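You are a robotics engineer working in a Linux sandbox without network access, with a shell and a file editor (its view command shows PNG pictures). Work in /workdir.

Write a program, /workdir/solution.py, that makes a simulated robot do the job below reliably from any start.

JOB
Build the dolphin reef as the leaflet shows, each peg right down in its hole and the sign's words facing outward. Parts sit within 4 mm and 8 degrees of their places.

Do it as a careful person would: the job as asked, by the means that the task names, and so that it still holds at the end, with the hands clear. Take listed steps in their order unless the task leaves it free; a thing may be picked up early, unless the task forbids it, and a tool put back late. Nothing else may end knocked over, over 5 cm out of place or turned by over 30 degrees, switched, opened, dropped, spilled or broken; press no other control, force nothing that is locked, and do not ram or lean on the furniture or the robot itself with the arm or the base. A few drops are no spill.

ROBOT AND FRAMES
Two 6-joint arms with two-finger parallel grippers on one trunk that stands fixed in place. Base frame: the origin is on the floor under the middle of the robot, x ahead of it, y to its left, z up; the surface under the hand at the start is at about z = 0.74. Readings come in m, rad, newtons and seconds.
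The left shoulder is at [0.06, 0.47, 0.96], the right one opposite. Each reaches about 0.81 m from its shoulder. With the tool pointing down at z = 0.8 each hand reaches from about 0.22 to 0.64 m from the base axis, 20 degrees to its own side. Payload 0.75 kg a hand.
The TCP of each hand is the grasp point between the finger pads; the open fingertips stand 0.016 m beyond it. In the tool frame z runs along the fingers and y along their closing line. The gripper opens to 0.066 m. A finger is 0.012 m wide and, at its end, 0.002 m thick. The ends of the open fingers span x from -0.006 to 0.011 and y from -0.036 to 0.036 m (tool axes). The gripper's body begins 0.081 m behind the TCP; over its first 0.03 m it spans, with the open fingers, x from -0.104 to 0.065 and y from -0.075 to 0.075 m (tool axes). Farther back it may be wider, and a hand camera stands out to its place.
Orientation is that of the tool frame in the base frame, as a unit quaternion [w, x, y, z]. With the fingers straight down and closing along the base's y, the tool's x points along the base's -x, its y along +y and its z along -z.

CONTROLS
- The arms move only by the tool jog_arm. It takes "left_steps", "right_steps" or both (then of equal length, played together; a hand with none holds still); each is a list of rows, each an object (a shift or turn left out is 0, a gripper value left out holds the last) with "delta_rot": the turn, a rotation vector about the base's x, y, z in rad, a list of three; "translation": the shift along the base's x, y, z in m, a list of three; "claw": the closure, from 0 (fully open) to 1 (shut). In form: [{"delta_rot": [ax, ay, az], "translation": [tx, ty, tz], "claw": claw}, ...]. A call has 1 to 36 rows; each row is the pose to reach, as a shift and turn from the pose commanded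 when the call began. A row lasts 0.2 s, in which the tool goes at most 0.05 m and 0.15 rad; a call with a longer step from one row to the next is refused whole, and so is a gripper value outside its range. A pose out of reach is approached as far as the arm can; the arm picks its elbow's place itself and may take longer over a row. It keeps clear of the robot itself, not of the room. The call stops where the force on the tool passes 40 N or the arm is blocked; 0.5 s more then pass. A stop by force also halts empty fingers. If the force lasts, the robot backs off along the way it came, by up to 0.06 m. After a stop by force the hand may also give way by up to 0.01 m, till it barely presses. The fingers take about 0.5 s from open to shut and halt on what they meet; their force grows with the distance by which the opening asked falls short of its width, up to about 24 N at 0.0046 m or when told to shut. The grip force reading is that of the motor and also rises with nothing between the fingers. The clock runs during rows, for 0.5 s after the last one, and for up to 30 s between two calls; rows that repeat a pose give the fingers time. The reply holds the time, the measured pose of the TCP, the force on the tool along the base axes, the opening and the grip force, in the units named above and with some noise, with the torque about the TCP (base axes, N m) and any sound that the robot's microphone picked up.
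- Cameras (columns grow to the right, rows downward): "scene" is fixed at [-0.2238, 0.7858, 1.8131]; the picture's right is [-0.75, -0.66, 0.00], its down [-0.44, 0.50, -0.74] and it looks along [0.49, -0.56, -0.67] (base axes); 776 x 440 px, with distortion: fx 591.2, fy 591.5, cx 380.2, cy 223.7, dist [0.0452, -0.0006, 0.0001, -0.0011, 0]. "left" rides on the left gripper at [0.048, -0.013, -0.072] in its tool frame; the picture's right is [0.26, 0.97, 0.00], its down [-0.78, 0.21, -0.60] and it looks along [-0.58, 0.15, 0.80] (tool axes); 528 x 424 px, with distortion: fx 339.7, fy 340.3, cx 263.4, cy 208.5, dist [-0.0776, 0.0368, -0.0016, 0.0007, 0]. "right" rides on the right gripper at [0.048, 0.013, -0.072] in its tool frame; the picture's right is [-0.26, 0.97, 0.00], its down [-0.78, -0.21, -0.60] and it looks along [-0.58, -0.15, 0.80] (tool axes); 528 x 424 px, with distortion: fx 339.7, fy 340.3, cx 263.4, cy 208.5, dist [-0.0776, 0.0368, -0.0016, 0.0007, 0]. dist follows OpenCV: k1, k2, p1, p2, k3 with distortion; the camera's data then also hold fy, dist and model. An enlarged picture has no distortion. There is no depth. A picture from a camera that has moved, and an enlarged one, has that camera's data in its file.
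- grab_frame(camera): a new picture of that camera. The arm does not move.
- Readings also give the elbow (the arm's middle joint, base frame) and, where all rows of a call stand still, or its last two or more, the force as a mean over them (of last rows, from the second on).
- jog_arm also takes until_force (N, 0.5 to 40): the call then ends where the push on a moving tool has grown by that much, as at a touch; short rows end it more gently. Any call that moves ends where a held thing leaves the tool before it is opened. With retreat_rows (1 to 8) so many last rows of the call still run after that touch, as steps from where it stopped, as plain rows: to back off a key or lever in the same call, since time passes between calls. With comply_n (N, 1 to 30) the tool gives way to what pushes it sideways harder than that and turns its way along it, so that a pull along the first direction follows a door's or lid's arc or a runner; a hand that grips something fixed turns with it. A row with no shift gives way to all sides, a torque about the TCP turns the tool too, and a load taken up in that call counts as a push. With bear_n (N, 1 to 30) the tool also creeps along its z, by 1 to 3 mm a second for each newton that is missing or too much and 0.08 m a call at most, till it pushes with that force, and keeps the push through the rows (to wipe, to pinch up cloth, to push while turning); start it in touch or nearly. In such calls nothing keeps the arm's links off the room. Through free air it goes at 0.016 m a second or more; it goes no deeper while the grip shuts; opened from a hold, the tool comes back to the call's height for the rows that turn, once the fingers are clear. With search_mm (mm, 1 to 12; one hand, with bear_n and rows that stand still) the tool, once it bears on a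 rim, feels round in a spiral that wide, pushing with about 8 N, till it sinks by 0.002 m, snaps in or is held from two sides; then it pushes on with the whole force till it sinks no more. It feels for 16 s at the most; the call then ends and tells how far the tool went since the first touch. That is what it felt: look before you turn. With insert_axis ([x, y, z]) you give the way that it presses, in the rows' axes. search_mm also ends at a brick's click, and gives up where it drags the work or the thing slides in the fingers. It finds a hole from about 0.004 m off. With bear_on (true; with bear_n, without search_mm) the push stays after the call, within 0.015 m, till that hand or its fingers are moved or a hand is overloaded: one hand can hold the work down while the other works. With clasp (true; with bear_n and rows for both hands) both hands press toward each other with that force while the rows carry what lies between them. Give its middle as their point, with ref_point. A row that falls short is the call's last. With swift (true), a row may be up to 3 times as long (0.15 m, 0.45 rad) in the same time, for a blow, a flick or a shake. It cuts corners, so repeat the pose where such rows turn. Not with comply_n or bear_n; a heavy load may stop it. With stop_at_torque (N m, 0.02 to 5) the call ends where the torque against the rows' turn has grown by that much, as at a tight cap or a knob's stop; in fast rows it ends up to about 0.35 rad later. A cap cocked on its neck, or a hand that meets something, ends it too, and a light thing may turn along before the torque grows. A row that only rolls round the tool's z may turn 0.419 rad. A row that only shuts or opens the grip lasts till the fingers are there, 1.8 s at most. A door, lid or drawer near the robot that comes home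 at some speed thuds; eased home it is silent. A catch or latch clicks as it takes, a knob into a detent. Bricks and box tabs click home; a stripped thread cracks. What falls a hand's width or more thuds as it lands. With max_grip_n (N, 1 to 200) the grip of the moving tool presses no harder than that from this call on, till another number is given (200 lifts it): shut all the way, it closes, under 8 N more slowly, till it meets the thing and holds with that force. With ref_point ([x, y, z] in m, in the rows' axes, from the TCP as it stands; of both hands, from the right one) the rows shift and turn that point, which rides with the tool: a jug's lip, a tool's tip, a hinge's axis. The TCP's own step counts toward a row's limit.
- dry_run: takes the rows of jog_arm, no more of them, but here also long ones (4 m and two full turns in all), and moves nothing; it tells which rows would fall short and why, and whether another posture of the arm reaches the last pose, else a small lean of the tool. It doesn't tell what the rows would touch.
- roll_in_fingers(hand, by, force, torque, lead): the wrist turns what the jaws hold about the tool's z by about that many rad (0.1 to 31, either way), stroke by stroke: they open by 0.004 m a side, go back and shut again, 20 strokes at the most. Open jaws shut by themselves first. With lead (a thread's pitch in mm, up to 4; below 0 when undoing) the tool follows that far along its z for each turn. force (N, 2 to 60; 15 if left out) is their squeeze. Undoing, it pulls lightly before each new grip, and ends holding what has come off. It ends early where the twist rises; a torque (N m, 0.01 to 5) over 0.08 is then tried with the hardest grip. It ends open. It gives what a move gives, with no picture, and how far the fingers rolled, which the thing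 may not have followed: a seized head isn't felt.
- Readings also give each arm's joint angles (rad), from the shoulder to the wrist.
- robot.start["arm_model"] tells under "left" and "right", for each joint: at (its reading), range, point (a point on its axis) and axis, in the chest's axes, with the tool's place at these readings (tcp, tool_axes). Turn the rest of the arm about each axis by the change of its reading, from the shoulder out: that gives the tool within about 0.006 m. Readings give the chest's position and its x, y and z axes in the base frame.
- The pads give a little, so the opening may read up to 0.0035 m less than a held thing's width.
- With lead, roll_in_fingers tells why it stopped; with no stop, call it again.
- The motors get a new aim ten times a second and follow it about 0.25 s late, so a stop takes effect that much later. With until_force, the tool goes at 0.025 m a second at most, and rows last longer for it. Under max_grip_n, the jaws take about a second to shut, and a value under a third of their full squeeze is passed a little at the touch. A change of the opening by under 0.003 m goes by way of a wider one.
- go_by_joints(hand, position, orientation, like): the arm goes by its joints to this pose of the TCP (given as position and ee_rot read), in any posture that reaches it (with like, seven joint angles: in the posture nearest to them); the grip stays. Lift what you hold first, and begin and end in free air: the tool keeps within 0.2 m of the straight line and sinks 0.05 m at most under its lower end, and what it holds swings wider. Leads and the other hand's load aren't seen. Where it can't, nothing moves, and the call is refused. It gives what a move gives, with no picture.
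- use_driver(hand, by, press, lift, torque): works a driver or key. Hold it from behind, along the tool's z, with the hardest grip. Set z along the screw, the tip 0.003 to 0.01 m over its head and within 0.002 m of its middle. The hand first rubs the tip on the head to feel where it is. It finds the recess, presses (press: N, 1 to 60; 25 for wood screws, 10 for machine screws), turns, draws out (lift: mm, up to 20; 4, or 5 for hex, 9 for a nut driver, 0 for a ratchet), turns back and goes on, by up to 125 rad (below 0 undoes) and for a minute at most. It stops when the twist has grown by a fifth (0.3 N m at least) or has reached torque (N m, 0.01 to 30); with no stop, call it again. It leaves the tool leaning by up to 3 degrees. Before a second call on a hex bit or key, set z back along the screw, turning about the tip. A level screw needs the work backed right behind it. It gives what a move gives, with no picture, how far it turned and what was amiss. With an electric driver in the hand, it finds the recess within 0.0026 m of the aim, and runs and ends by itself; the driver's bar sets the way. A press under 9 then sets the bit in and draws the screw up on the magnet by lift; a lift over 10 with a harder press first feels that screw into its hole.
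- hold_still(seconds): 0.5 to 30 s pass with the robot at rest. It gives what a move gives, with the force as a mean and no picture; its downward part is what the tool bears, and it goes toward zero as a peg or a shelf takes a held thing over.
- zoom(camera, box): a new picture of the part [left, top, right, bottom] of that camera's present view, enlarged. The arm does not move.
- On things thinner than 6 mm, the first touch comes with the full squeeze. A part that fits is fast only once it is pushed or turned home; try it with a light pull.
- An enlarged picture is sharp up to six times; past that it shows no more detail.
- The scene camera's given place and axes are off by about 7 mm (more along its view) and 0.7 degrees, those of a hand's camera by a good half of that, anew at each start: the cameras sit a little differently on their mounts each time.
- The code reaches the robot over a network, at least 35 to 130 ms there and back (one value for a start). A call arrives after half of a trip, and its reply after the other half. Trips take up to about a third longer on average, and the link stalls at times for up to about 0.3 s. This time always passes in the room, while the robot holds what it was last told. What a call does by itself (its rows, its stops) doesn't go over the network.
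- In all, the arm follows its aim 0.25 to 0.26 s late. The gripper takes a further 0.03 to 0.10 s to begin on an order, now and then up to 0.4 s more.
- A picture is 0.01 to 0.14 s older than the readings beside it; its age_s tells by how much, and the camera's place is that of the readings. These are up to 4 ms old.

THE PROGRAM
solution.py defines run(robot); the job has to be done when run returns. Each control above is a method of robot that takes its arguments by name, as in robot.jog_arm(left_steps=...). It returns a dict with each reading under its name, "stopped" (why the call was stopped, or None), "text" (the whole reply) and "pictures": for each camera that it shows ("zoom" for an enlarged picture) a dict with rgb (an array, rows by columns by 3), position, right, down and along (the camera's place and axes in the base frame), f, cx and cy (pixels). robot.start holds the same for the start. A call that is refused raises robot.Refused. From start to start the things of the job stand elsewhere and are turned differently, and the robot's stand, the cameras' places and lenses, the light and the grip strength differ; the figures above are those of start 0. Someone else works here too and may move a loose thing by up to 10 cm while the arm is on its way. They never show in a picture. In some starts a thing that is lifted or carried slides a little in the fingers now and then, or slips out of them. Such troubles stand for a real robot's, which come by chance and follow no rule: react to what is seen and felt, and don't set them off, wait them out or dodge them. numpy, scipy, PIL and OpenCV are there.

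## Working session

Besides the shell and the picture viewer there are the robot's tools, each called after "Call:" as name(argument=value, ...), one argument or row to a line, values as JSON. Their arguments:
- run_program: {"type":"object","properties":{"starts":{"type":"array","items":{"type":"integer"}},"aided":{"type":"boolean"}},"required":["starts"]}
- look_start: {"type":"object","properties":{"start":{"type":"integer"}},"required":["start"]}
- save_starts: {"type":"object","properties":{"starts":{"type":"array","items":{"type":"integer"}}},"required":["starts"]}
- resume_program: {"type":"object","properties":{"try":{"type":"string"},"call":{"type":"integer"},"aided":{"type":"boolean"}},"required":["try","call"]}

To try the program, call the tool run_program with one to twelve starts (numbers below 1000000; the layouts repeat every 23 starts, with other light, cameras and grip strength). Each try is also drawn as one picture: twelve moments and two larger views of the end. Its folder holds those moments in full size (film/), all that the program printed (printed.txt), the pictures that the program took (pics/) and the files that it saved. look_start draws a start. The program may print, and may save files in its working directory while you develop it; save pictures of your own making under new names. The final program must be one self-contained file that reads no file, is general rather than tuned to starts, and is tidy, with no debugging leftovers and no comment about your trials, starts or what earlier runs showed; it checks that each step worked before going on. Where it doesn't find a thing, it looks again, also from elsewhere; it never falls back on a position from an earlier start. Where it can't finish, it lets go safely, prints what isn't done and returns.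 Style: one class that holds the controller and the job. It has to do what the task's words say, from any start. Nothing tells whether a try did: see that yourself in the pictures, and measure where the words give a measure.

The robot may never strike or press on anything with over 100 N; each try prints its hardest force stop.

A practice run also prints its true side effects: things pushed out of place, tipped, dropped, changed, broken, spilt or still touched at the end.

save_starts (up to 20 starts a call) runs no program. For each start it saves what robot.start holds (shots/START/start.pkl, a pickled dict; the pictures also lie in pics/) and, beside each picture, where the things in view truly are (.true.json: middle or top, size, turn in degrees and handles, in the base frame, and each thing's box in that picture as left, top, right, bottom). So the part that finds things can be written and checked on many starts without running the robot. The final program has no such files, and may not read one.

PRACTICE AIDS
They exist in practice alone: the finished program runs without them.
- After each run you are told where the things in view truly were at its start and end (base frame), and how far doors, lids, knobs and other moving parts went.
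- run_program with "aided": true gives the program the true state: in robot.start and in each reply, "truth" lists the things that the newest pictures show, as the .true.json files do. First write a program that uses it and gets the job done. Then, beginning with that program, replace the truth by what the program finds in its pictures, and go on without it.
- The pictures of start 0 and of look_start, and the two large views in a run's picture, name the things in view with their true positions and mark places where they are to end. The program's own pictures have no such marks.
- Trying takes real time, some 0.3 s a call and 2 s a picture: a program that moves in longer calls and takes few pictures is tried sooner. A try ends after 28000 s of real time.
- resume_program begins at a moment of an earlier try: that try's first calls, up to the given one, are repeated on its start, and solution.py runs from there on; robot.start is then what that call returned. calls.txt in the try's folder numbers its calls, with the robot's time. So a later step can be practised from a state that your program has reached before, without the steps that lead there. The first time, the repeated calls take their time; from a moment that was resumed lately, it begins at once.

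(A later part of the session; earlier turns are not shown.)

```bash
cd /workdir && cat src/e_belief.py src/f_motion.py
```

```text
class Trouble(Exception):
    """A step did not work out."""


class ReefBuilder:
    """Builds the dolphin reef.

    One Kalman filter holds where the cameras, hands and things truly are. Each of them is a node with a pose in
    its parent's frame; pictures correct the nodes by matching the outlines of their shapes to edges.
    """

    def __init__(self, robot):
        self.robot = robot
        self.solids = {name: make_solid(*shape) for name, shape in SHAPES.items()}
        self.fields = {name: distance_field(solid) for name, solid in self.solids.items()}
        self.corners = {part: spread_points(self.solids[part].verts, 40) for part in LEAFLET}
        self.grips = {part: make_grips(part, self.fields[part]) for part in LEAFLET}
        self.rests = {part: rest_turns(self.solids[part], self.fields[part]) for part in LEAFLET}
        self.solids.update({name: make_solid(*finger_shape(side)) for name, (_, side) in FINGERS.items()})
        self.zones = {name: make_solid([(points, "")]) for name, points in KEEP_OUT.items()}
        self.whites = {camera: table_white(picture["rgb"]) for camera, picture in robot.start["pictures"].items()}
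        self.local, self.parent, self.cov = {}, {}, np.zeros((STATES, STATES))
        self.bends = {hand: np.zeros(12) for hand in HANDS}
        self.joints, self.opening, self.aim, self.grip = {}, {}, {}, {}
        self.riders = {part: hole_of(DRYING, part) for part in DRYING}
        self.tried_grips = {part: [] for part in LEAFLET}
        self.bench, self.last_seen, self.unfound, self.done = None, None, set(), []
        self.random = np.random.default_rng(0)
        self.put("scene", None, camera_pose(robot.start["pictures"]["scene"]), (7, 7, 12), 0.7)
        for hand in HANDS:
            self.aim[hand] = read_pose(robot.start, hand)
            self.put(f"{hand} arm", None, shift(*SHOULDERS[hand]), 1.2, 0.12)
            self.put(hand, f"{hand} arm", np.eye(4), 0.6, 0.2)
            mount = inv(self.aim[hand]) @ camera_pose(robot.start["pictures"][hand])
            self.put(f"{hand} camera", hand, mount, (2.5, 2.5, 4.5), 0.3)
            offsets, sags = (12, 14, 14, 45, 35, 50), (0, 2, 4, 10, 8, 0)
            self.cov[BEND_SLOTS[hand], BEND_SLOTS[hand]] = np.diag(np.square(np.r_[offsets, sags] / 1000))
        self.read(robot.start)

    # ------------------------------------------------------------ where things are

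    def put(self, name, parent, local, mm, degrees):
        """Sets a node anew, with that much doubt."""
        self.local[name], self.parent[name] = local, parent
        self.cov[SLOTS[name]] = self.cov[:, SLOTS[name]] = 0
        self.loosen(name, mm, degrees)

    def loosen(self, name, mm, degrees, axes=np.eye(4)):
        """Adds doubt to a node, along and about the axes of a frame given in the node's own."""
        spread = adjoint(axes) * np.r_[np.ones(3) * mm * MM, np.ones(3) * degrees * DEG]
        self.cov[SLOTS[name], SLOTS[name]] += spread @ spread.T

    def place(self, name):
        """The node's pose in the robot's base frame."""
        if name is None:
            return np.eye(4)
        if name in HANDS:
            return self.true_pose(name, self.joints[name])
        return self.place(self.parent[name]) @ self.local[name]

    def sensitivity(self, name):
        """How the filter's states move the node, as a twist in its own frame."""
        if name is None:
            return np.zeros((6, STATES))
        J = self.sensitivity(self.parent[name])
        if name in HANDS:
            J = adjoint(inv(self.place(name)) @ self.place(self.parent[name])) @ J
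            twists = joint_twists(name, self.joints[name] + self.bending(name, self.joints[name]))
            J[:, BEND_SLOTS[name]] = np.hstack([twists, twists * joint_loads(name, self.joints[name])])
        else:
            J = adjoint(inv(self.local[name])) @ J
        J[:, SLOTS[name]] += np.eye(6)
        return J

    def relative(self, name, frame):
        """The node's pose in another's frame, and how the states move it there."""
        T = inv(self.place(frame)) @ self.place(name)
        return T, self.sensitivity(name) - adjoint(inv(T)) @ self.sensitivity(frame)

    def attach(self, name, parent):
        """From now on the node moves with this parent."""
        change = np.eye(STATES)
        self.local[name], change[SLOTS[name]] = self.relative(name, parent)
        self.parent[name], self.cov = parent, change @ self.cov @ change.T

    def belief(self):
        return dict(self.local), dict(self.parent), dict(self.bends), self.cov.copy()

    def believe(self, belief, change=None):
        """Returns to a belief, with its states changed by so much."""
        self.local, self.parent, self.bends, self.cov = (part.copy() for part in belief)
        if change is not None:
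            self.local = {name: T @ from_twist(change[SLOTS[name]]) for name, T in self.local.items()}
            self.bends = {hand: bends + change[BEND_SLOTS[hand]] for hand, bends in self.bends.items()}

    def bending(self, hand, q):
        """How far the joints truly are from their readings."""
        return self.bends[hand][:6] + self.bends[hand][6:] * joint_loads(hand, q)

    def true_pose(self, hand, q):
        footing = self.local[f"{hand} arm"] @ shift(*-SHOULDERS[hand])
        return footing @ tool_pose(hand, q + self.bending(hand, q)) @ self.local[hand]

    def joints_for(self, hand, T):
        """The joint readings at which the tool truly has this pose."""
        footing = self.local[f"{hand} arm"] @ shift(*-SHOULDERS[hand])
        q = solve_arm(hand, inv(footing) @ T @ inv(self.local[hand]))
        return q - self.bending(hand, q - self.bends[hand][:6])

    def read(self, reply):
        """Takes in a reply's readings; what was learnt about a hand's momentary error fades as it moves."""
        for hand in HANDS:
            q = read_joints(reply, hand)
            keep, slot = np.exp(-norm(q - self.joints.get(hand, q)) / 1.5), SLOTS[hand]
            self.local[hand] = from_twist(keep * to_twist(self.local[hand]))
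            self.cov[slot] *= keep
            self.cov[:, slot] *= keep
            self.loosen(hand, *np.sqrt(1 - keep ** 2) * np.array([0.6, 0.2]))
            self.joints[hand], self.opening[hand] = q, max(reply[f"{hand}_opening"], 0)
        for finger, (hand, side) in FINGERS.items():
            self.put(finger, hand, shift(0, side * self.opening[hand] / 2, 0), (0, 0.2, 0), 0)

    def things(self):
        return [name for name in SHAPES if name in self.local]

    def held(self, hand):
        return next((part for part in LEAFLET if self.parent.get(part) == hand), None)

    def middle(self, name):
        return apply(self.place(name), self.solids[name].centre)

    def loose_parts(self):
        return [part for part in LEAFLET if part in self.local and not self.parent[part]]

    def zone_places(self):
        """The poses of the room that is kept out of, as far as they are known; the leaflet is behind all parts."""
        bench = self.local.get("base") if self.bench is None else self.bench
        if bench is None:
            return {"stand": np.eye(4)}
        leaflets, planes = bench @ shift(0, np.arange(0, 80, 4) * MM, 0), self.zones["leaflet"].planes[0]
        points = np.vstack([UP] + [apply(self.local[part], self.corners[part]) for part in self.loose_parts()])
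        clear = (apply(inv(leaflets), points) @ planes[:, :3].T + planes[:, 3]).max(-1).min(-1) > -2 * MM
        return dict.fromkeys(self.zones, bench) | {"leaflet": leaflets[clear.argmax()], "stand": np.eye(4)}

    def balls(self, hand, q=None, opening=None):
        """Balls that cover a hand and its arm, as they are or at other joint readings."""
        q = self.joints[hand] if q is None else q
        front = gripper_balls(hand, self.true_pose(hand, q), self.opening[hand] if opening is None else opening)
        rear = arm_balls(hand, q)
        return np.concatenate([front[0], rear[0]], -2), np.concatenate([front[1], rear[1]])

    # ------------------------------------------------------------ seeing

    def look(self, camera, at=None, size=None):
        """A picture about so high around a point, or the camera's whole view."""
        lens = self.robot.start["pictures"][camera]
        node = camera if camera == "scene" else f"{camera} camera"
        whole = np.array(lens["rgb"].shape[1::-1])
        middle = half = whole / 2
        if at is not None:
            seen = apply(inv(self.place(node)), at)
            scale = lens["f"] / max(seen[2], 0.02)
            half = half * np.clip(scale * size / whole[1], 1 / 6, 1)
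            middle = np.clip((lens["cx"], lens["cy"]) + scale * seen[:2], half, whole - half)
        reply = self.robot.zoom(camera=camera, box=np.r_[middle - half, middle + half].round().astype(int).tolist())
        if camera in HANDS:
            self.loosen(camera, 0.15, 0.07)
        return make_view(node, reply["pictures"]["zoom"], self.whites[camera])

    def screens(self, camera):
        """All that can hide something from a camera: solids with their poses, and the arms' balls."""
        solids = {name: (self.solids[name], self.place(name)) for name in self.things() + list(FINGERS)}
        solids.update({name: (self.zones[name], T) for name, T in self.zone_places().items() if name in OPAQUE})
        centres, radii = map(np.concatenate, zip(*(self.balls(h) for h in HANDS if camera != f"{h} camera")))
        return solids, centres[radii > 13 * MM], radii[radii > 13 * MM]

    def trace(self, view, name, screens, spacing=5):
        """The points of a node's outline that the view should show, or None."""
        solid, camera = self.solids[name], self.place(view.camera)
        T = inv(camera) @ screens[0][name][1]
        centre = apply(T, solid.centre)
        depth = max(centre[2], 0.06)
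        if centre[2] < -solid.radius or name not in FINGERS and np.any(
                np.abs(project(view, centre) - view.size / 2) > view.size / 2 + 1.5 * view.f * solid.radius / depth):
            return None
        pitch = max(spacing * depth / view.f, 0.8 * MM) * (2 if name in FIXTURES else 1)
        points, normals, edges = outline(solid, inv(T)[:3, 3], pitch)
        pixels, directions, gradients = pixel_gradients(view, T, points, normals)
        shown = np.all((pixels > 4) & (pixels < view.size - 5), 1) & (apply(T, points)[:, 2] > 0.03)
        shown[shown] = in_sight(screens, camera[:3, 3], apply(camera @ T, points[shown]), name)
        if shown.sum() < 10:
            return None
        return SimpleNamespace(
            view=view, name=name, pose=T, lift=self.relative(name, view.camera)[1], share=shown.mean(),
            points=points[shown], normals=normals[shown], pixels=pixels[shown], directions=directions[shown],
            gradients=gradients[shown], paints=solid.paint[edges[shown]], pixel_size=depth / view.f)

    def traces(self, views, names, spacing=5):
        screens = {camera: self.screens(camera) for camera in {view.camera for view in views}}
        traces = (self.trace(view, name, screens[view.camera], spacing) for view in views for name in names)
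        return [trace for trace in traces if trace]

    def fit(self, views, names, least=POOR_FIT):
        """Matches the nodes' outlines to the views; gives how well they fit, and keeps a good enough fit."""
        traces = self.traces(views, names, 9)
        if not traces:
            return 0
        prior, results, lift = self.belief(), [], max(traces, key=lambda trace: len(trace.points)).lift
        changes, step = rough_matches([t for t in traces if t.view is traces[0].view], self.cov, self.random)
        spread = lift @ self.cov @ lift.T + 1e-8 * np.eye(6)
        for change in changes:
            quality, change = self.refine(views, names, prior, change, step)
            surprise = lift @ change @ np.linalg.solve(spread, lift @ change)
            results.append((quality - 0.002 * min(surprise, 60), quality, self.belief()))
            if quality > 0.65:
                break
        _, quality, belief = max(results, key=lambda result: result[0])
        self.believe(belief if quality >= least else prior)
        return quality

    def refine(self, views, names, prior, change, step):
        """An iterated Kalman update from edges, from coarse to fine."""
        for step in [s for s in (6, 4, 3, 2) if s <= step and (s == step or s % 2 == 0)] + [1] * (1 + (step > 1)):
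            self.believe(prior, change)
            traces = self.traces(views, names, 5 if step == 1 else 7)
            if not traces:
                return 0, change
            change, cov, sureness = edge_update(traces, self.cov, change, step)
        self.believe(prior, change)
        self.cov = cov
        return np.concatenate(sureness).mean(), change

    # ------------------------------------------------------------ moving

    def free_room(self, points, radii, ignore=()):
        """How far sets of balls stay from the table, the things and the room that is kept out of."""
        gaps = points[..., 2] - TABLE
        for name, T in self.zone_places().items():
            planes = self.zones[name].planes[0] @ inv(T)
            gaps = np.minimum(gaps, (points @ planes[:, :3].T + planes[:, 3]).max(-1))
        for name in self.things():
            if name not in ignore:
                solid, local = self.solids[name], apply(inv(self.place(name)), points)
                near = norm(local - np.clip(local, solid.verts.min(0), solid.verts.max(0))) < radii + 0.03
                gaps[near] = np.minimum(gaps[near], distances(self.fields[name], local[near]))
        return np.minimum((gaps - radii).min(-1), 0.03)

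    def clearance(self, hand, q, opening=None, ignore=(), alone=False):
        """How far an arm and its load stay from everything at joint readings q; alone leaves out the other arm."""
        part, (points, radii) = self.held(hand), self.balls(hand, q, opening)
        if part and part not in ignore:
            load = apply(self.true_pose(hand, q) @ self.local[part], self.corners[part])
            points, radii = np.concatenate([points, load], -2), np.r_[radii, np.full(load.shape[-2], MM)]
        gaps = self.free_room(points, radii, (part, *ignore))
        return gaps if alone else np.minimum(gaps, ball_gaps(points, radii, *self.balls(OTHER[hand])))

    def route(self, hand, goal):
        """Postures through which an arm gets to the goal with room to spare."""
        ends = np.array([self.joints[hand], goal])
        poses, tight = self.true_pose(hand, ends), self.clearance(hand, ends)
        if tight[1] < -3 * MM:
            raise Trouble(f"there is no room for the {hand} arm")
        detours = [shift(-back, 0, up) @ poses @ shift(0, 0, -out)
                   for back, up, out in ((0, 0.04, 0), (0, 0, 0.06), (0.03, 0.1, 0), (0.1, 0.16, 0))]
        posts = np.vstack([ends, REST[hand], *(self.joints_for(hand, T) for T in detours)])
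        for scatter in (0, 0.15, 0.35):
            pairs = posts[self.random.integers(len(posts), size=(2, 40 if scatter else 0))]
            posts = np.vstack([posts, pairs.mean(0) + scatter * self.random.normal(size=pairs[0].shape)])
            posts = np.vstack([ends, posts[2:][joint_room(posts[2:]) > 0]])
            posts = np.vstack([ends, posts[2:][self.clearance(hand, posts[2:]) > 8 * MM]])
            lengths = norm((posts[:, None] - posts) * (3, 3, 2, 1, 1, 0.5)) + 0.2
            checked = set()
            while len(checked) < 250:
                before = dijkstra(lengths, indices=1, return_predecessors=True)[1]
                if before[0] < 0:
                    break
                stops = [0]
                while stops[-1] != 1:
                    stops.append(before[stops[-1]])
                for a, b in set(zip(stops, stops[1:])) - checked:
                    checked.add((a, b))
                    path = np.linspace(posts[a], posts[b], int(lengths[a, b] * 14) + 3)
                    away = norm(tool_pose(hand, path)[:, None, :3, 3] - tool_pose(hand, ends)[:, :3, 3])
                    if np.any(self.clearance(hand, path) < np.minimum(0.018, (tight + 0.12 * away).min(1) - 3 * MM)):
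                        lengths[a, b] = lengths[b, a] = 0
                        break
                else:
                    return posts[stops[1:]]
        raise Trouble(f"the {hand} arm has no free way")

    def send(self, hand, aims, opening=None):
        """Commands the tool through poses, one a row."""
        aims = list(aims)
        while aims:
            start, rows = self.aim[hand], []
            while aims and len(rows) < 36 and (not rows or norm(np.array(rows[-1]["delta_rot"])) < 1.5):
                self.aim[hand] = T = aims.pop(0)
                rows.append({"translation": (T - start)[:3, 3].tolist(),
                             "delta_rot": rotvec(T[:3, :3] @ start[:3, :3].T).tolist()})
                if opening is not None:
                    rows[-1]["claw"] = float(np.clip(1 - opening / WIDE_OPEN, 0, 1))
            reply = self.robot.jog_arm(**{f"{hand}_steps": rows})
            self.read(reply)
            if reply["stopped"]:
                self.aim[hand] = read_pose(reply, hand)
                raise Trouble(f"the {hand} arm was stopped: {reply['stopped']}")

    def follow(self, hand, path, relax=True):
        """Leads the joints through a path of readings, ahead of their friction; relaxed, they do not creep on."""
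        path = np.vstack([self.joints[hand], path])
        if np.any(joint_room(path[1:]) < min(joint_room(path[0]), 0) - 0.06):
            raise Trouble(f"the {hand} arm cannot reach that far")
        stages = list(zip(path[1:], np.clip(np.diff(path, axis=0) * min(len(path) - 1, 4) / 0.0015, -1, 1)))
        aims = [self.aim[hand]]
        for q, way in stages + relax * [stages[-1], (path[-1], 0)]:
            aims += pose_steps(aims[-1], tool_pose(hand, q + friction_lead(hand, q, way)), 0.048, 0.14)
        self.send(hand, aims[1:])

    def travel(self, hand, goal):
        """Takes an arm through free air to a posture; the other makes way unless it holds something."""
        path, other = [self.joints[hand]], OTHER[hand]
        if joint_room(goal) < -0.06:
            raise Trouble(f"the {hand} arm cannot reach that far")
        if goal is not REST[hand] and not self.held(other):
            if ball_gaps(*self.balls(hand, np.linspace(path[0], goal, 12)[3:]), *self.balls(other)).min() < 0.08:
                self.travel(other, REST[other])
        for post in self.route(hand, goal):
            poses = tool_pose(hand, np.linspace(path[-1], post, 9))
            strides = np.array([to_twist(T) for T in inv(poses[:-1]) @ poses[1:]])
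            rows = int(8 * max(norm(strides[:, :3]).max() / 0.03, norm(strides[:, 3:]).max() / 0.095)) + 2
            path += list(path[-1] + (post - path[-1]) * ease(rows)[:, None])
        self.follow(hand, path[1:])

    def glide(self, hand, goal, stride=0.012, relax=True):
        """Moves the tool along a straight line to a true pose, slowing down at the end."""
        line = pose_steps(self.place(hand), goal, stride / 3, 0.02)
        self.follow(hand, self.joints_for(hand, np.array(line[-4::-3][::-1] + line[-2:])), relax)

    def set_opening(self, hand, opening):
        self.send(hand, [self.aim[hand]] * 3, opening)

    def take_up_command(self, hand):
        """Commands the arm's present pose outright, so that the next rows start from a known one."""
        T = tool_pose(hand, self.joints[hand] + friction_lead(hand, self.joints[hand], 0))
        quaternion = np.roll(Rotation.from_matrix(T[:3, :3]).as_quat(), 1)
        self.read(self.robot.go_by_joints(hand=hand, position=T[:3, 3].tolist(), orientation=quaternion.tolist(),
                                          like=np.insert(self.joints[hand], 2, 0).tolist()))
        self.aim[hand] = T
```

```bash
cd /workdir && cat src/g_plan.py
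```

```text
    # ------------------------------------------------------------ planning

    def seat(self, part):
        """The pose in which a part is right down in its hole; a plant may stand either way round."""
        on, local = hole_of(LEAFLET, part)
        T = self.place(on) @ local
        backwards = part in PLANTS and part in self.local and self.place(part)[:3, 0] @ T[:3, 0] < 0
        return T @ pose(rz(np.pi * backwards))

    def grip_costs(self, hand, part, T, grips):
        """How awkward each grip is for taking or leaving the part at a pose; infinite where it cannot be done."""
        tools = T @ grips.pose
        q = self.joints_for(hand, np.array([tools, shift(0, 0, 0.035) @ tools, tools @ shift(0, 0, -0.02),
                                            tools @ shift(0, 0, -STANDOFF)]))
        costs = np.where((np.abs(q - q[0]).max((0, 2)) < 0.9) & (grips.opening > 0), posture_cost(q).max(0), np.inf)
        able = np.isfinite(costs)
        if able.any():
            gaps = self.clearance(hand, q[:, able], grips.opening[able], (part,), alone=True).min(0)
            costs[able] += tightness(gaps, 0 if self.held(hand) else 2 * MM)
        return costs

    def meeting_costs(self, hand, part, meetings, grips):
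        """How awkward each grip is with the part at each of some poses in the air."""
        tools = meetings[:, None] @ grips.pose
        q = self.joints_for(hand, tools)
        costs = posture_cost(q)
        able = costs < 3
        behind, (centres, radii, _) = self.joints_for(hand, tools[able] @ shift(0, 0, -STANDOFF)), hand_balls(hand)
        gaps = self.free_room(apply(tools[able], centres[-17::2]), radii[-17::2], (part,))
        smooth = np.abs(behind - q[able]).max(1) < 0.7
        costs[able] = np.maximum(costs[able], posture_cost(behind)) + tightness(gaps * smooth, 0.02)
        return np.where(able, costs, np.inf)

    def plan_onward(self, hand, part, grips, handovers):
        """For each grip, the best way to the part's hole: its cost, where to carry the part, and the next grip."""
        seats = self.seat(part) @ pose(rz(np.pi * np.arange(1 + (part in PLANTS))))
        costs = np.array([self.grip_costs(hand, part, T, grips) for T in seats]) + grips.cost + grips.pose[:, 2, 0]
        plans = [(column.min(), seats[column.argmin()], None) for column in costs.T]
        if not handovers:
            return plans
        later = np.array([plan[0] for plan in self.plan_onward(OTHER[hand], part, self.grips[part], handovers - 1)])
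        ranked = np.argsort(later)[:np.isfinite(later).sum()]
        if not len(ranked):
            return plans
        tried = np.r_[ranked[:90], self.random.permutation(ranked[90:])[:90]]
        takes, later = self.grips[part][tried], later[tried] + HANDOVER_COST
        heights = self.random.uniform(0.9, 1.06, 250)
        meetings = shift(0.33, 0, heights) @ pose(Rotation.random(len(heights), self.random).as_matrix())
        meetings = meetings @ shift(*-self.solids[part].centre)
        giving = self.meeting_costs(hand, part, meetings, grips) + 6 * (heights[:, None] - 0.9) + 0.2 * grips.cost
        taking = self.meeting_costs(OTHER[hand], part, meetings, takes) + later
        takers = swept_balls(OTHER[hand], takes)
        for k in np.flatnonzero(costs.min(0) > later.min()):
            gaps = ball_gaps(*takers, *swept_balls(hand, grips[k]))
            totals = giving[:, k, None] + taking + tightness(gaps, 4 * MM)
            meeting, take = np.unravel_index(totals.argmin(), totals.shape)
            if totals.min() < plans[k][0]:
                plans[k] = totals.min(), meetings[meeting], takes[take]
        return plans

    def pick_variants(self, part):
        """A part's grips as they are and, if it is loose, askew, each with the cost of its turning in the fingers."""
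        grips, T, slews = self.grips[part], self.place(part), []
        if not self.parent[part]:
            slews += [side * angle * T[2, :3] for side in (-1, 1) for angle in (0.2, 0.4, 0.6, 0.8)]
            slews += [angle * UP for angle in (-0.4, -0.2, 0.2, 0.4) if T[2, 2] < 0.98]
        variants, costs = [grips], [4 * grips.pose[:, 2, 1] ** 2 * bool(self.parent[part])]
        for slew in slews:
            variants.append(askew(grips, self.fields[part], slew))
            gaps = self.free_room(apply(T @ variants[-1].pose @ inv(grips.pose), self.corners[part]), 0, (part,))
            costs.append(8 * norm(slew) + 25 * norm(slew) ** 3 + np.clip(-gaps / (2 * MM), 0, None))
        return variants, np.array(costs)

    def plan_pick(self, part):
        """The best way to take a part from where it is, unlike those tried before: its cost, the hand and the grip."""
        grips, (variants, turning), best = self.grips[part], self.pick_variants(part), (np.inf, None, None)
        blame = sum(2 * np.exp(-np.square(grips.pose - tried).sum((1, 2))) for tried in self.tried_grips[part])
        picks = {hand: np.array([self.grip_costs(hand, part, self.place(part), variant) for variant in variants])
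                 + turning + blame for hand in HANDS}
        for handovers, (hand, costs) in itertools.product(range(5), picks.items()):
            able = np.flatnonzero(costs.min(0) + handovers * (HANDOVER_COST + 2) < best[0])
            if len(able):
                totals = costs[:, able] + [plan[0] for plan in self.plan_onward(hand, part, grips[able], handovers)]
                slew, k = np.unravel_index(totals.argmin(), totals.shape)
                if totals.min() < best[0]:
                    best = totals.min(), hand, variants[slew][able[k]]
        return best

    def blocker(self, part):
        """A waiting part nearby without which this one could be taken, or None."""
        belief = self.belief()
        for other in self.things():
            if other not in (part, *self.done, *FIXTURES) and norm(self.middle(other) - self.middle(part)) < 0.2:
                del self.local[other]
                hand = self.plan_pick(part)[1]
                self.believe(belief)
                if hand:
                    return other
        return None

    def plan_nudge(self, hand, part):
        """A push that leaves a loose part easier to take: the tool's way in the part's frame, and its pose after."""
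        T, middle, radius = self.place(part), self.middle(part), self.solids[part].radius
        middle[2] = apply(T, self.corners[part])[:, 2].min() + 9 * MM
        heading, lever, lead, bearing, lean, roll = self.random.uniform(-1, 1, (6, 3000))

        # Level lines through the part: where the fingertips meet it, and whether squarely enough not to slide off.
        tracks = pose(rz(np.pi * heading), middle) @ shift(0, radius * lever, 0)
        lines, ways = apply(tracks, np.outer(np.arange(-radius - 0.01, radius, 2 * MM), (1, 0, 0))), tracks[:, :3, 0]
        gaps = distances(self.fields[part], apply(inv(T), lines))
        touches = lines[np.arange(len(lines)), (gaps < 5 * MM).argmax(1)]
        square = distances(self.fields[part], apply(inv(T), touches - 10 * MM * ways)) > 12 * MM

        reach = middle - SHOULDERS[hand]
        R = rz(np.arctan2(reach[1], reach[0]) + 0.6 * bearing) @ ry(2.5 + 0.45 * lean) @ rz(1.6 * roll)
        starts, ends = touches - (0.04 + 0.02 * lead[:, None]) * ways, touches + NUDGE * ways
        tools = pose(R, np.array([starts, starts, touches, ends, ends])) @ shift(*-FINGERTIP)
        tools[::4] = tools[::4] @ shift(0, 0, -STANDOFF)
        spins = np.cross(touches - middle, NUDGE * ways)[:, 2] / (norm(touches - middle) ** 2 + 0.4 * radius ** 2)
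        after = pose(rz(spins), ends) @ shift(*-touches.T) @ T

        q, best = self.joints_for(hand, tools), (np.inf, None, None)
        for k in np.flatnonzero(square & (gaps.min(1) < 0) & np.isfinite(posture_cost(q).max(0))):
            if min(self.clearance(hand, q[:2, k], 0).min(), self.clearance(hand, q[2:, k], 0, (part,)).min()) > 2 * MM:
                corners, grips = apply(after[k], self.corners[part]), after[k] @ self.grips[part].pose
                wrists = apply(grips[grips[:, 2, 2] < -0.6], -HAND_LENGTH * UP[None])
                room = self.free_room(np.array([corners, corners + 0.03 * UP]), 0, (part,))
                cost = norm(wrists - SHOULDERS[hand]).min() - room @ (3, 1)
                if cost < best[0]:
                    best = cost, inv(T) @ tools[:, k], after[k]
        if best[0] == np.inf:
            raise Trouble(f"no hand can get at the {part}")
        return best[1:]

    def plan_next(self, hand, part):
        """Where to carry a part as the hand now holds it, and the other hand's grip if that is to take it there."""
        best = (np.inf, None, None)
        for handovers in (0, 1, 1, 2, 3, 4):
            if handovers * (HANDOVER_COST + 2) < best[0]:
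                best = min(best, *self.plan_onward(hand, part, self.present_grip(hand), handovers), key=lambda p: p[0])
        if best[0] == np.inf:
            raise Trouble(f"the {part} cannot get to its hole as it is held")
        return best[1:]

    def present_grip(self, hand):
        """The grip with which a hand holds its part, as a list of one."""
        grip, T = self.grip[hand], inv(self.local[self.held(hand)])
        return np.rec.array([(T, T, grip.width, grip.opening, grip.cost)], GRIP)

    def plan_laying(self, hand):
        """A free place on the table where the hand can leave its part at rest."""
        part, grip = self.held(hand), self.present_grip(hand)
        solid = self.solids[part]
        spots = np.array([(x, -SIDE[hand] * y, TABLE) for x in (0.3, 0.35, 0.4) for y in np.arange(-0.1, 0.4, 0.05)])
        room = self.free_room(spots[:, None] + 0.1 * UP, np.array([0.06]), (part,))
        spots = spots[np.argsort(0.003 * self.random.normal(size=len(spots)) - room)[:8]]
        poses = [resting(solid, rz(self.random.uniform(0, 2 * np.pi)) @ R, spot)
                 for spot in spots for R in self.rests[part] for _ in range(10)]
        costs = [self.grip_costs(hand, part, T, grip)[0] + 30 * (apply(T, solid.centre)[2] - TABLE) for T in poses]
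        if min(costs) == np.inf:
            raise Trouble(f"there is no place to lay the {part} down")
        return poses[np.argmin(costs)]

    def viewpoint(self, hand, points, skip=None, distance=0.2, dislike=lambda sight: 0):
        """A posture in which the hand's camera sees the points, or None; dislike rates the lines of sight."""
        grid = np.meshgrid(np.arange(0, 360, 15) * DEG, np.array([12, 22, 35, 50, 70]) * DEG,
                           distance * np.array([1, 1.4, 2]), np.arange(0, 360, 20) * DEG, indexing="ij")
        bearing, dip, far, roll = (values.reshape(-1, 18) for values in grid)
        R = rz(bearing) @ ry(np.pi / 2 + dip) @ rz(roll)
        eyes = points.mean(0) - far[..., None] * R[..., 2]
        q = self.joints_for(hand, pose(R @ rx(-0.33), eyes) @ inv(self.local[f"{hand} camera"]))
        costs = 0.5 * posture_cost(q) + 0.1 * np.nan_to_num(norm(q - self.joints[hand])) + 4 * far + dislike(R[..., 2])
        screens, best = self.screens(f"{hand} camera"), (np.inf, None)
        for k in np.argsort(costs.min(1)):
            if costs[k].min() >= best[0]:
                break
            hidden = 1 - in_sight(screens, eyes[k, 0], points, skip).mean()
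            able = costs[k] + 5 * hidden < best[0]
            if hidden < 0.6 and able.any():
                able[able] = self.clearance(hand, q[k, able]) > 0.025
                if able.any():
                    best = costs[k, able].min() + 5 * hidden, q[k, able][costs[k, able].argmin()]
        return best[1]
```

```bash
cd /workdir && cat src/h_find.py
```

```text
    # ------------------------------------------------------------ finding

    def forget(self, name):
        """Gives a thing up for lost; what stands in its holes will be found again along with it."""
        spot = self.middle(name)
        for child in [child for child in self.things() if self.parent[child] == name]:
            rider = name, self.local[child]
            self.forget(child)
            self.riders[child] = rider
        self.last_seen = spot
        for record in (self.local, self.parent, self.riders):
            record.pop(name, None)

    def support(self, point):
        """The height of what lies under a point: a fixture's top or the table."""
        for name in set(FIXTURES) & set(self.local):
            if distances(self.fields[name], apply(inv(self.place(name)), point) * (1, 1, 0) - 0.01 * UP) < 0:
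                return self.place(name)[2, 3]
        return TABLE

    def watch(self, camera, part=None, at=None, size=None):
        """Takes a picture and fits the camera to its own fingers and to all that stands still, but for the part."""
        view = self.look(camera, at, size)
        if at is None:
            self.fit([view], [finger for finger, (hand, _) in FINGERS.items() if hand == camera], 0.35)
        self.fit([view], [name for name in self.things() if name != part and self.parent[name] not in HANDS], 0.3)
        return view

    def blobs(self, view, name):
        """Places on the bench where the view shows a thing's colour and nothing known accounts for it."""
        solid, camera, cell = self.solids[name], self.place(view.camera), 4 * MM
        x, y = np.meshgrid(np.arange(0.18, 0.86, cell), np.arange(-0.7, 0.62, cell))
        grid = np.dstack([x, y, np.full(x.shape, TABLE + 0.02)])
        pixels = project(view, apply(inv(camera), grid)).astype(np.float32)
        colours = cv2.remap(blurred(view, 2), pixels.clip(-9, 2000), None, cv2.INTER_LINEAR, None, cv2.BORDER_REPLICATE)
        score = likeness(colours, solid.coat) * np.all((pixels > 0) & (pixels < view.size), -1)
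        solids, *balls = self.screens(view.camera)
        if name in LEAFLET:
            around = cv2.medianBlur(colours.clip(0, 255).astype(np.uint8), 25)
            score *= np.minimum(norm(np.log((colours + 15) / (around + 15.0))) / 0.4, 1) ** 2
            solids = {other: solid for other, solid in solids.items() if other not in FIXTURES}
        tinted = score > 0.1
        score[tinted] *= in_sight((solids, *balls), camera[:3, 3], 1.05 * grid[tinted] - 0.05 * camera[:3, 3])
        score, spots = cv2.GaussianBlur(score, (0, 0), 10 if name in FIXTURES else 3.5), []
        while score.max() > 0.2 and len(spots) < 6:
            spots.append(grid.reshape(-1, 3)[score.argmax()])
            score[norm(grid - spots[-1]) < max(solid.radius, 0.05)] = 0
        return spots

    def guesses(self, view, name, spot, turns):
        """The few best new poses near a spot, of those turned so, as (score, name, pose)."""
        solid, camera, floor, found = self.solids[name], self.place(view.camera), self.support(spot), []
        eye, pixel = camera[:3, 3], project(view, apply(inv(camera), spot))
        stride, pitch = (6 * MM, solid.radius / 20) if name in FIXTURES else (1.6 * MM, solid.radius / 10)
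        step, count = int(np.clip(view.f / norm(spot - eye) * stride, 1, 6)), int(solid.radius / stride) + 3

        def centred(R, pixel):
            T, ray = resting(solid, R, floor * UP), camera[:3, :3] @ np.r_[pixel - view.centre, view.f]
            return shift(*(eye + ray * (apply(T, solid.centre) - eye)[2] / ray[2])[:2], 0) @ T

        for R in turns:
            T = inv(camera) @ centred(R, pixel)
            points, normals, edges = outline(solid, inv(T)[:3, 3], pitch)
            scores = shift_scores(view, *pixel_gradients(view, T, points, normals)[:2], solid.paint[edges], step, count)
            offset = step * (np.array(np.unravel_index(scores.argmax(), scores.shape)[::-1]) - count)
            T = centred(R, pixel + offset)
            if name not in self.local or norm(apply(T, solid.centre) - self.middle(name)) > 0.04:
                found.append((scores.max(), name, T))
        return sorted(found, key=lambda guess: -guess[0])[:5]

    def try_guess(self, view, name, T, on=None):
        """How well a thing agrees with the view once it is fitted from a guess, and the belief then.

        The guess has it loose, or in a hole of another thing. A fixture counts only with what stands in its holes.
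        """
        prior, tilted, names = self.belief(), T[2, 2] < 0.9999, [name]
        handicap = 0.02 * tilted + (SURE_FIT - GOOD_FIT) * (name in self.local)
        if on:
            self.put(name, on, T, (0.5, 0.5, 4), 2)
        else:
            self.put(name, None, T, 0.05, 0.05)
            level = pose(T[:3, :3].T, self.solids[name].centre)
            self.loosen(name, (60, 60, 8 * tilted), (10 * tilted, 10 * tilted, 12), level)
        for part in LEAFLET:
            if part in self.riders and self.riders[part][0] in names and part not in self.local:
                self.put(part, *self.riders[part], (0.5, 0.5, 0.2), (1, 1, 1.5))
                names.append(part)
        guess, results = self.belief(), []
        for step in (6, 3):
            self.refine([view], names, guess, np.zeros(STATES), step)
            own, *riders = (self.agreement(view, other) for other in names)
            results.append((min(own, 0.2 + max(riders, default=1)) - handicap, self.belief()))
        self.believe(prior)
        return max(results, key=lambda result: result[0])

    def kin(self, name):
        """The missing things and the loose parts that have the same paint as this one."""
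        coat = self.solids[name].coat
        return [other for other in self.missing() + self.loose_parts() if self.solids[other].coat == coat]

    def identify(self, view, names, spot, least=GOOD_FIT):
        """Finds which of some things the view shows near a spot, if any, and how it stands, lies or leans."""
        guesses, best = [], (least, self.belief())
        for name in names:
            turns = rz(np.arange(-135, -40, 5) * DEG) if name in FIXTURES else [
                rz(yaw * DEG) @ R for R in self.rests[name] for yaw in range(0, 360, 15)]
            guesses += self.guesses(view, name, spot, turns)
            for on, T in (hole_of(table, name) for table in (LEAFLET, DRYING) if name in table):
                if on in self.local and norm((self.place(on) @ T)[:2, 3] - spot[:2]) < 0.15:
                    best = max(best, self.try_guess(view, name, T, on), key=lambda result: result[0])
        for scatter in (0.3, 0.15, 0):
            guesses = sorted(guesses, key=lambda guess: -guess[0])[:6]
            fair = max([0.22] + [0.8 * guess[0] for guess in guesses])
            fits = [self.try_guess(view, name, T) for score, name, T in guesses if score > fair]
            best = max([best, *fits], key=lambda result: result[0])
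            if best[0] > SURE_FIT or fair < 0.3 or names[0] in FIXTURES or not scatter:
                break
            guesses = [leaning for _, name, T in guesses[:4] for leaning in self.guesses(
                view, name, apply(T, self.solids[name].centre),
                Rotation.from_rotvec(self.random.normal(0, scatter, (40, 3))).as_matrix() @ T[:3, :3])[:2]]
        self.believe(best[1])
        return best[0] > least

    def agreement(self, view, name, whole=True):
        """How well a thing's outline lies on the view's edges; taken as a whole, less where much of it is hidden."""
        trace = self.trace(view, name, self.screens(view.camera))
        if trace is None:
            return 0
        step = int(np.clip(0.7 * MM / trace.pixel_size, 1, 3))
        edges = find_edges(view, trace.pixels, trace.directions, trace.paints, step, 4)
        sureness = match_edges(*edges, np.zeros(len(trace.pixels)), 1.5 * step)[1]
        return sureness.mean() * (min(1, 0.3 + trace.share) if whole else 1)

    def missing(self):
        return [name for name in (*FIXTURES, *LEAFLET) if name not in self.local and name not in self.riders]

    def wanted(self):
        """The missing things, but for those that have been searched for in vain and are not needed yet."""
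        return set(self.missing()) - self.unfound

    def review(self, view, part=None):
        """Forgets the loose things, other than the part, that should be in plain view and are not."""
        for trace in self.traces([view], [name for name in self.things() if not self.parent[name] and name != part]):
            if trace.share > 0.6 and len(trace.points) > 30 and self.agreement(view, trace.name) < POOR_FIT:
                self.forget(trace.name)

    def scan(self, camera):
        """Looks for the missing things with one camera from where it is, paint by paint."""
        if camera in HANDS:
            self.open_wide(camera)
        view = self.watch(camera)
        self.review(view)
        for coat in dict.fromkeys(self.solids[name].coat for name in self.missing()):
            tried = []
            for _ in range(7):
                names = [name for name in self.missing() if self.solids[name].coat == coat]
                spots = names and [s for s in self.blobs(view, names[0]) if all(norm(s - t) > 0.04 for t in tried)]
                if not spots or len(tried) > len(names) + 1:
                    break
                closer = view if names[0] in FIXTURES else self.look(camera, spots[0], 0.22)
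                if not self.identify(closer, self.kin(names[0]), spots[0]):
                    tried.append(spots[0])

    def survey(self):
        """Looks over the bench from above its near edge till nothing is missing."""
        for hand, y, yaw in LOOKOUTS:
            if self.missing() and not self.held(hand):
                camera = pose(rz(yaw * DEG) @ ry(146 * DEG) @ rz(np.pi / 2), (0.2, y, 1.16))
                self.travel(hand, self.joints_for(hand, camera @ inv(self.local[f"{hand} camera"])))
                self.scan(hand)

    def free_hand(self, spot):
        """The empty hand on the side of a spot, or else the other."""
        hand = "right" if spot[1] < 0 else "left"
        return OTHER[hand] if self.held(hand) else hand

    def scan_over(self, spot):
        """Looks for the missing things from steeply above a spot."""
        hand = self.free_hand(spot)
        goal = self.viewpoint(hand, np.array([[*spot[:2], TABLE + 0.05]]), None, 0.3, lambda sight: 3 * sight[..., 2])
        if goal is not None:
            self.travel(hand, goal)
            self.scan(hand)

    def search(self, *needed):
        """Looks for the missing things from one place after another, first where one was last seen."""
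        if not set(needed) <= set(self.local):
            self.unfound.clear()
        spots = [np.array([x, y]) for y in np.linspace(-0.5, 0.5, 7) for x in (0.35, 0.52, 0.68)]
        looks = [self.survey, functools.partial(self.scan, "scene")]
        if self.last_seen is not None:
            spots.sort(key=lambda spot: norm(spot - self.last_seen[:2]))
            looks.insert(0, functools.partial(self.scan_over, self.last_seen))
        for look in looks + [functools.partial(self.scan_over, spot) for spot in spots]:
            if self.wanted():
                look()
        if self.wanted():
            self.unfound = set(self.missing())
            raise Trouble(f"cannot find the {' or the '.join(self.missing())}")

    def read_sign(self, view):
        """Turns the sign's frame round where the view shows its words on the other face; tells whether it did."""
        T, camera = self.place("sign"), self.place(view.camera)
        facing = unit(apply(inv(T), camera[:3, 3]))[1]
        grid = np.stack(np.meshgrid(np.arange(-28, 29), [4 * np.sign(facing)], [7, 12, 13, 14, 19]), -1)[0]
        points = apply(T, grid * MM)
        pixels = project(view, apply(inv(camera), points)).astype(np.float32)
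        shown = in_sight(self.screens(view.camera), camera[:3, 3], points.reshape(-1, 3), "sign").reshape(-1, 5).all(1)
        shown &= np.all((pixels > 0) & (pixels < view.size), (1, 2))
        if abs(facing) < 0.35 or shown.mean() < 0.4 or self.agreement(view, "sign", whole=False) < 0.3:
            return False
        light = np.log(cv2.remap(blurred(view, 2), pixels[shown], None, cv2.INTER_LINEAR).sum(-1) + 15)
        worded = np.median(light[:, ::4].mean(1) - light[:, 1:4].mean(1)) > 0.06
        if worded == (facing < 0):
            return False
        self.put("sign", self.parent["sign"], self.local["sign"] @ pose(rz(np.pi)), 1.5, 1.5)
        return True

    def locate(self, view, part):
        """Fits a part to a view, and identifies it anew where it fits badly; tells whether it is there."""
        self.fit([view], [part])
        fit, before, spot = self.agreement(view, part, whole=False), self.belief(), self.middle(part)
        if self.parent[part]:
            return fit > POOR_FIT
        if fit < SURE_FIT:
            self.forget(part)
            if self.identify(view, self.kin(part), spot, max(fit + 0.05, GOOD_FIT)):
                return True
            self.believe(before)
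        return fit > 0.3

    def inspect(self, part):
        """Takes a close look at a part, from its flat side if it may be, and searches for it if it has gone."""
        for _ in range(4):
            self.search(part)
            T, spot = self.place(part), self.middle(part)
            hand = self.free_hand(spot)
            goal = self.viewpoint(hand, apply(T, self.corners[part]), part, 0.26,
                                  lambda sight: 3 * np.abs(sight[..., 2] + 0.7) - 2 * np.abs(sight @ T[:3, 1]))
            if goal is None:
                return
            self.travel(hand, goal)
            self.open_wide(hand)
            self.review(self.watch(hand, part), part)
            if part in self.local:
                self.loosen(part, (1, 1, 0.3), (0.5, 0.5, 2), pose(T[:3, :3].T))
                view = self.look(hand, spot, 0.2)
                if not self.locate(view, part):
                    self.forget(part)
                elif part == "sign":
                    self.read_sign(view)
            if part in self.local and not self.wanted():
                return
        raise Trouble(f"the {part} cannot be made out")
```

```bash
cd /workdir && cp -r src src_025 && ./mk && ./py dev/lint.py; awk 'length>120' solution.py; grep -n -i -E "truth|open\(|pickle|debug|start [0-9]|trial" solution.py; md5sum solution.py
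```

```text
2071 solution.py
nodoc __init__
57a0f956aeeccdc681617547468c98f5  solution.py
```

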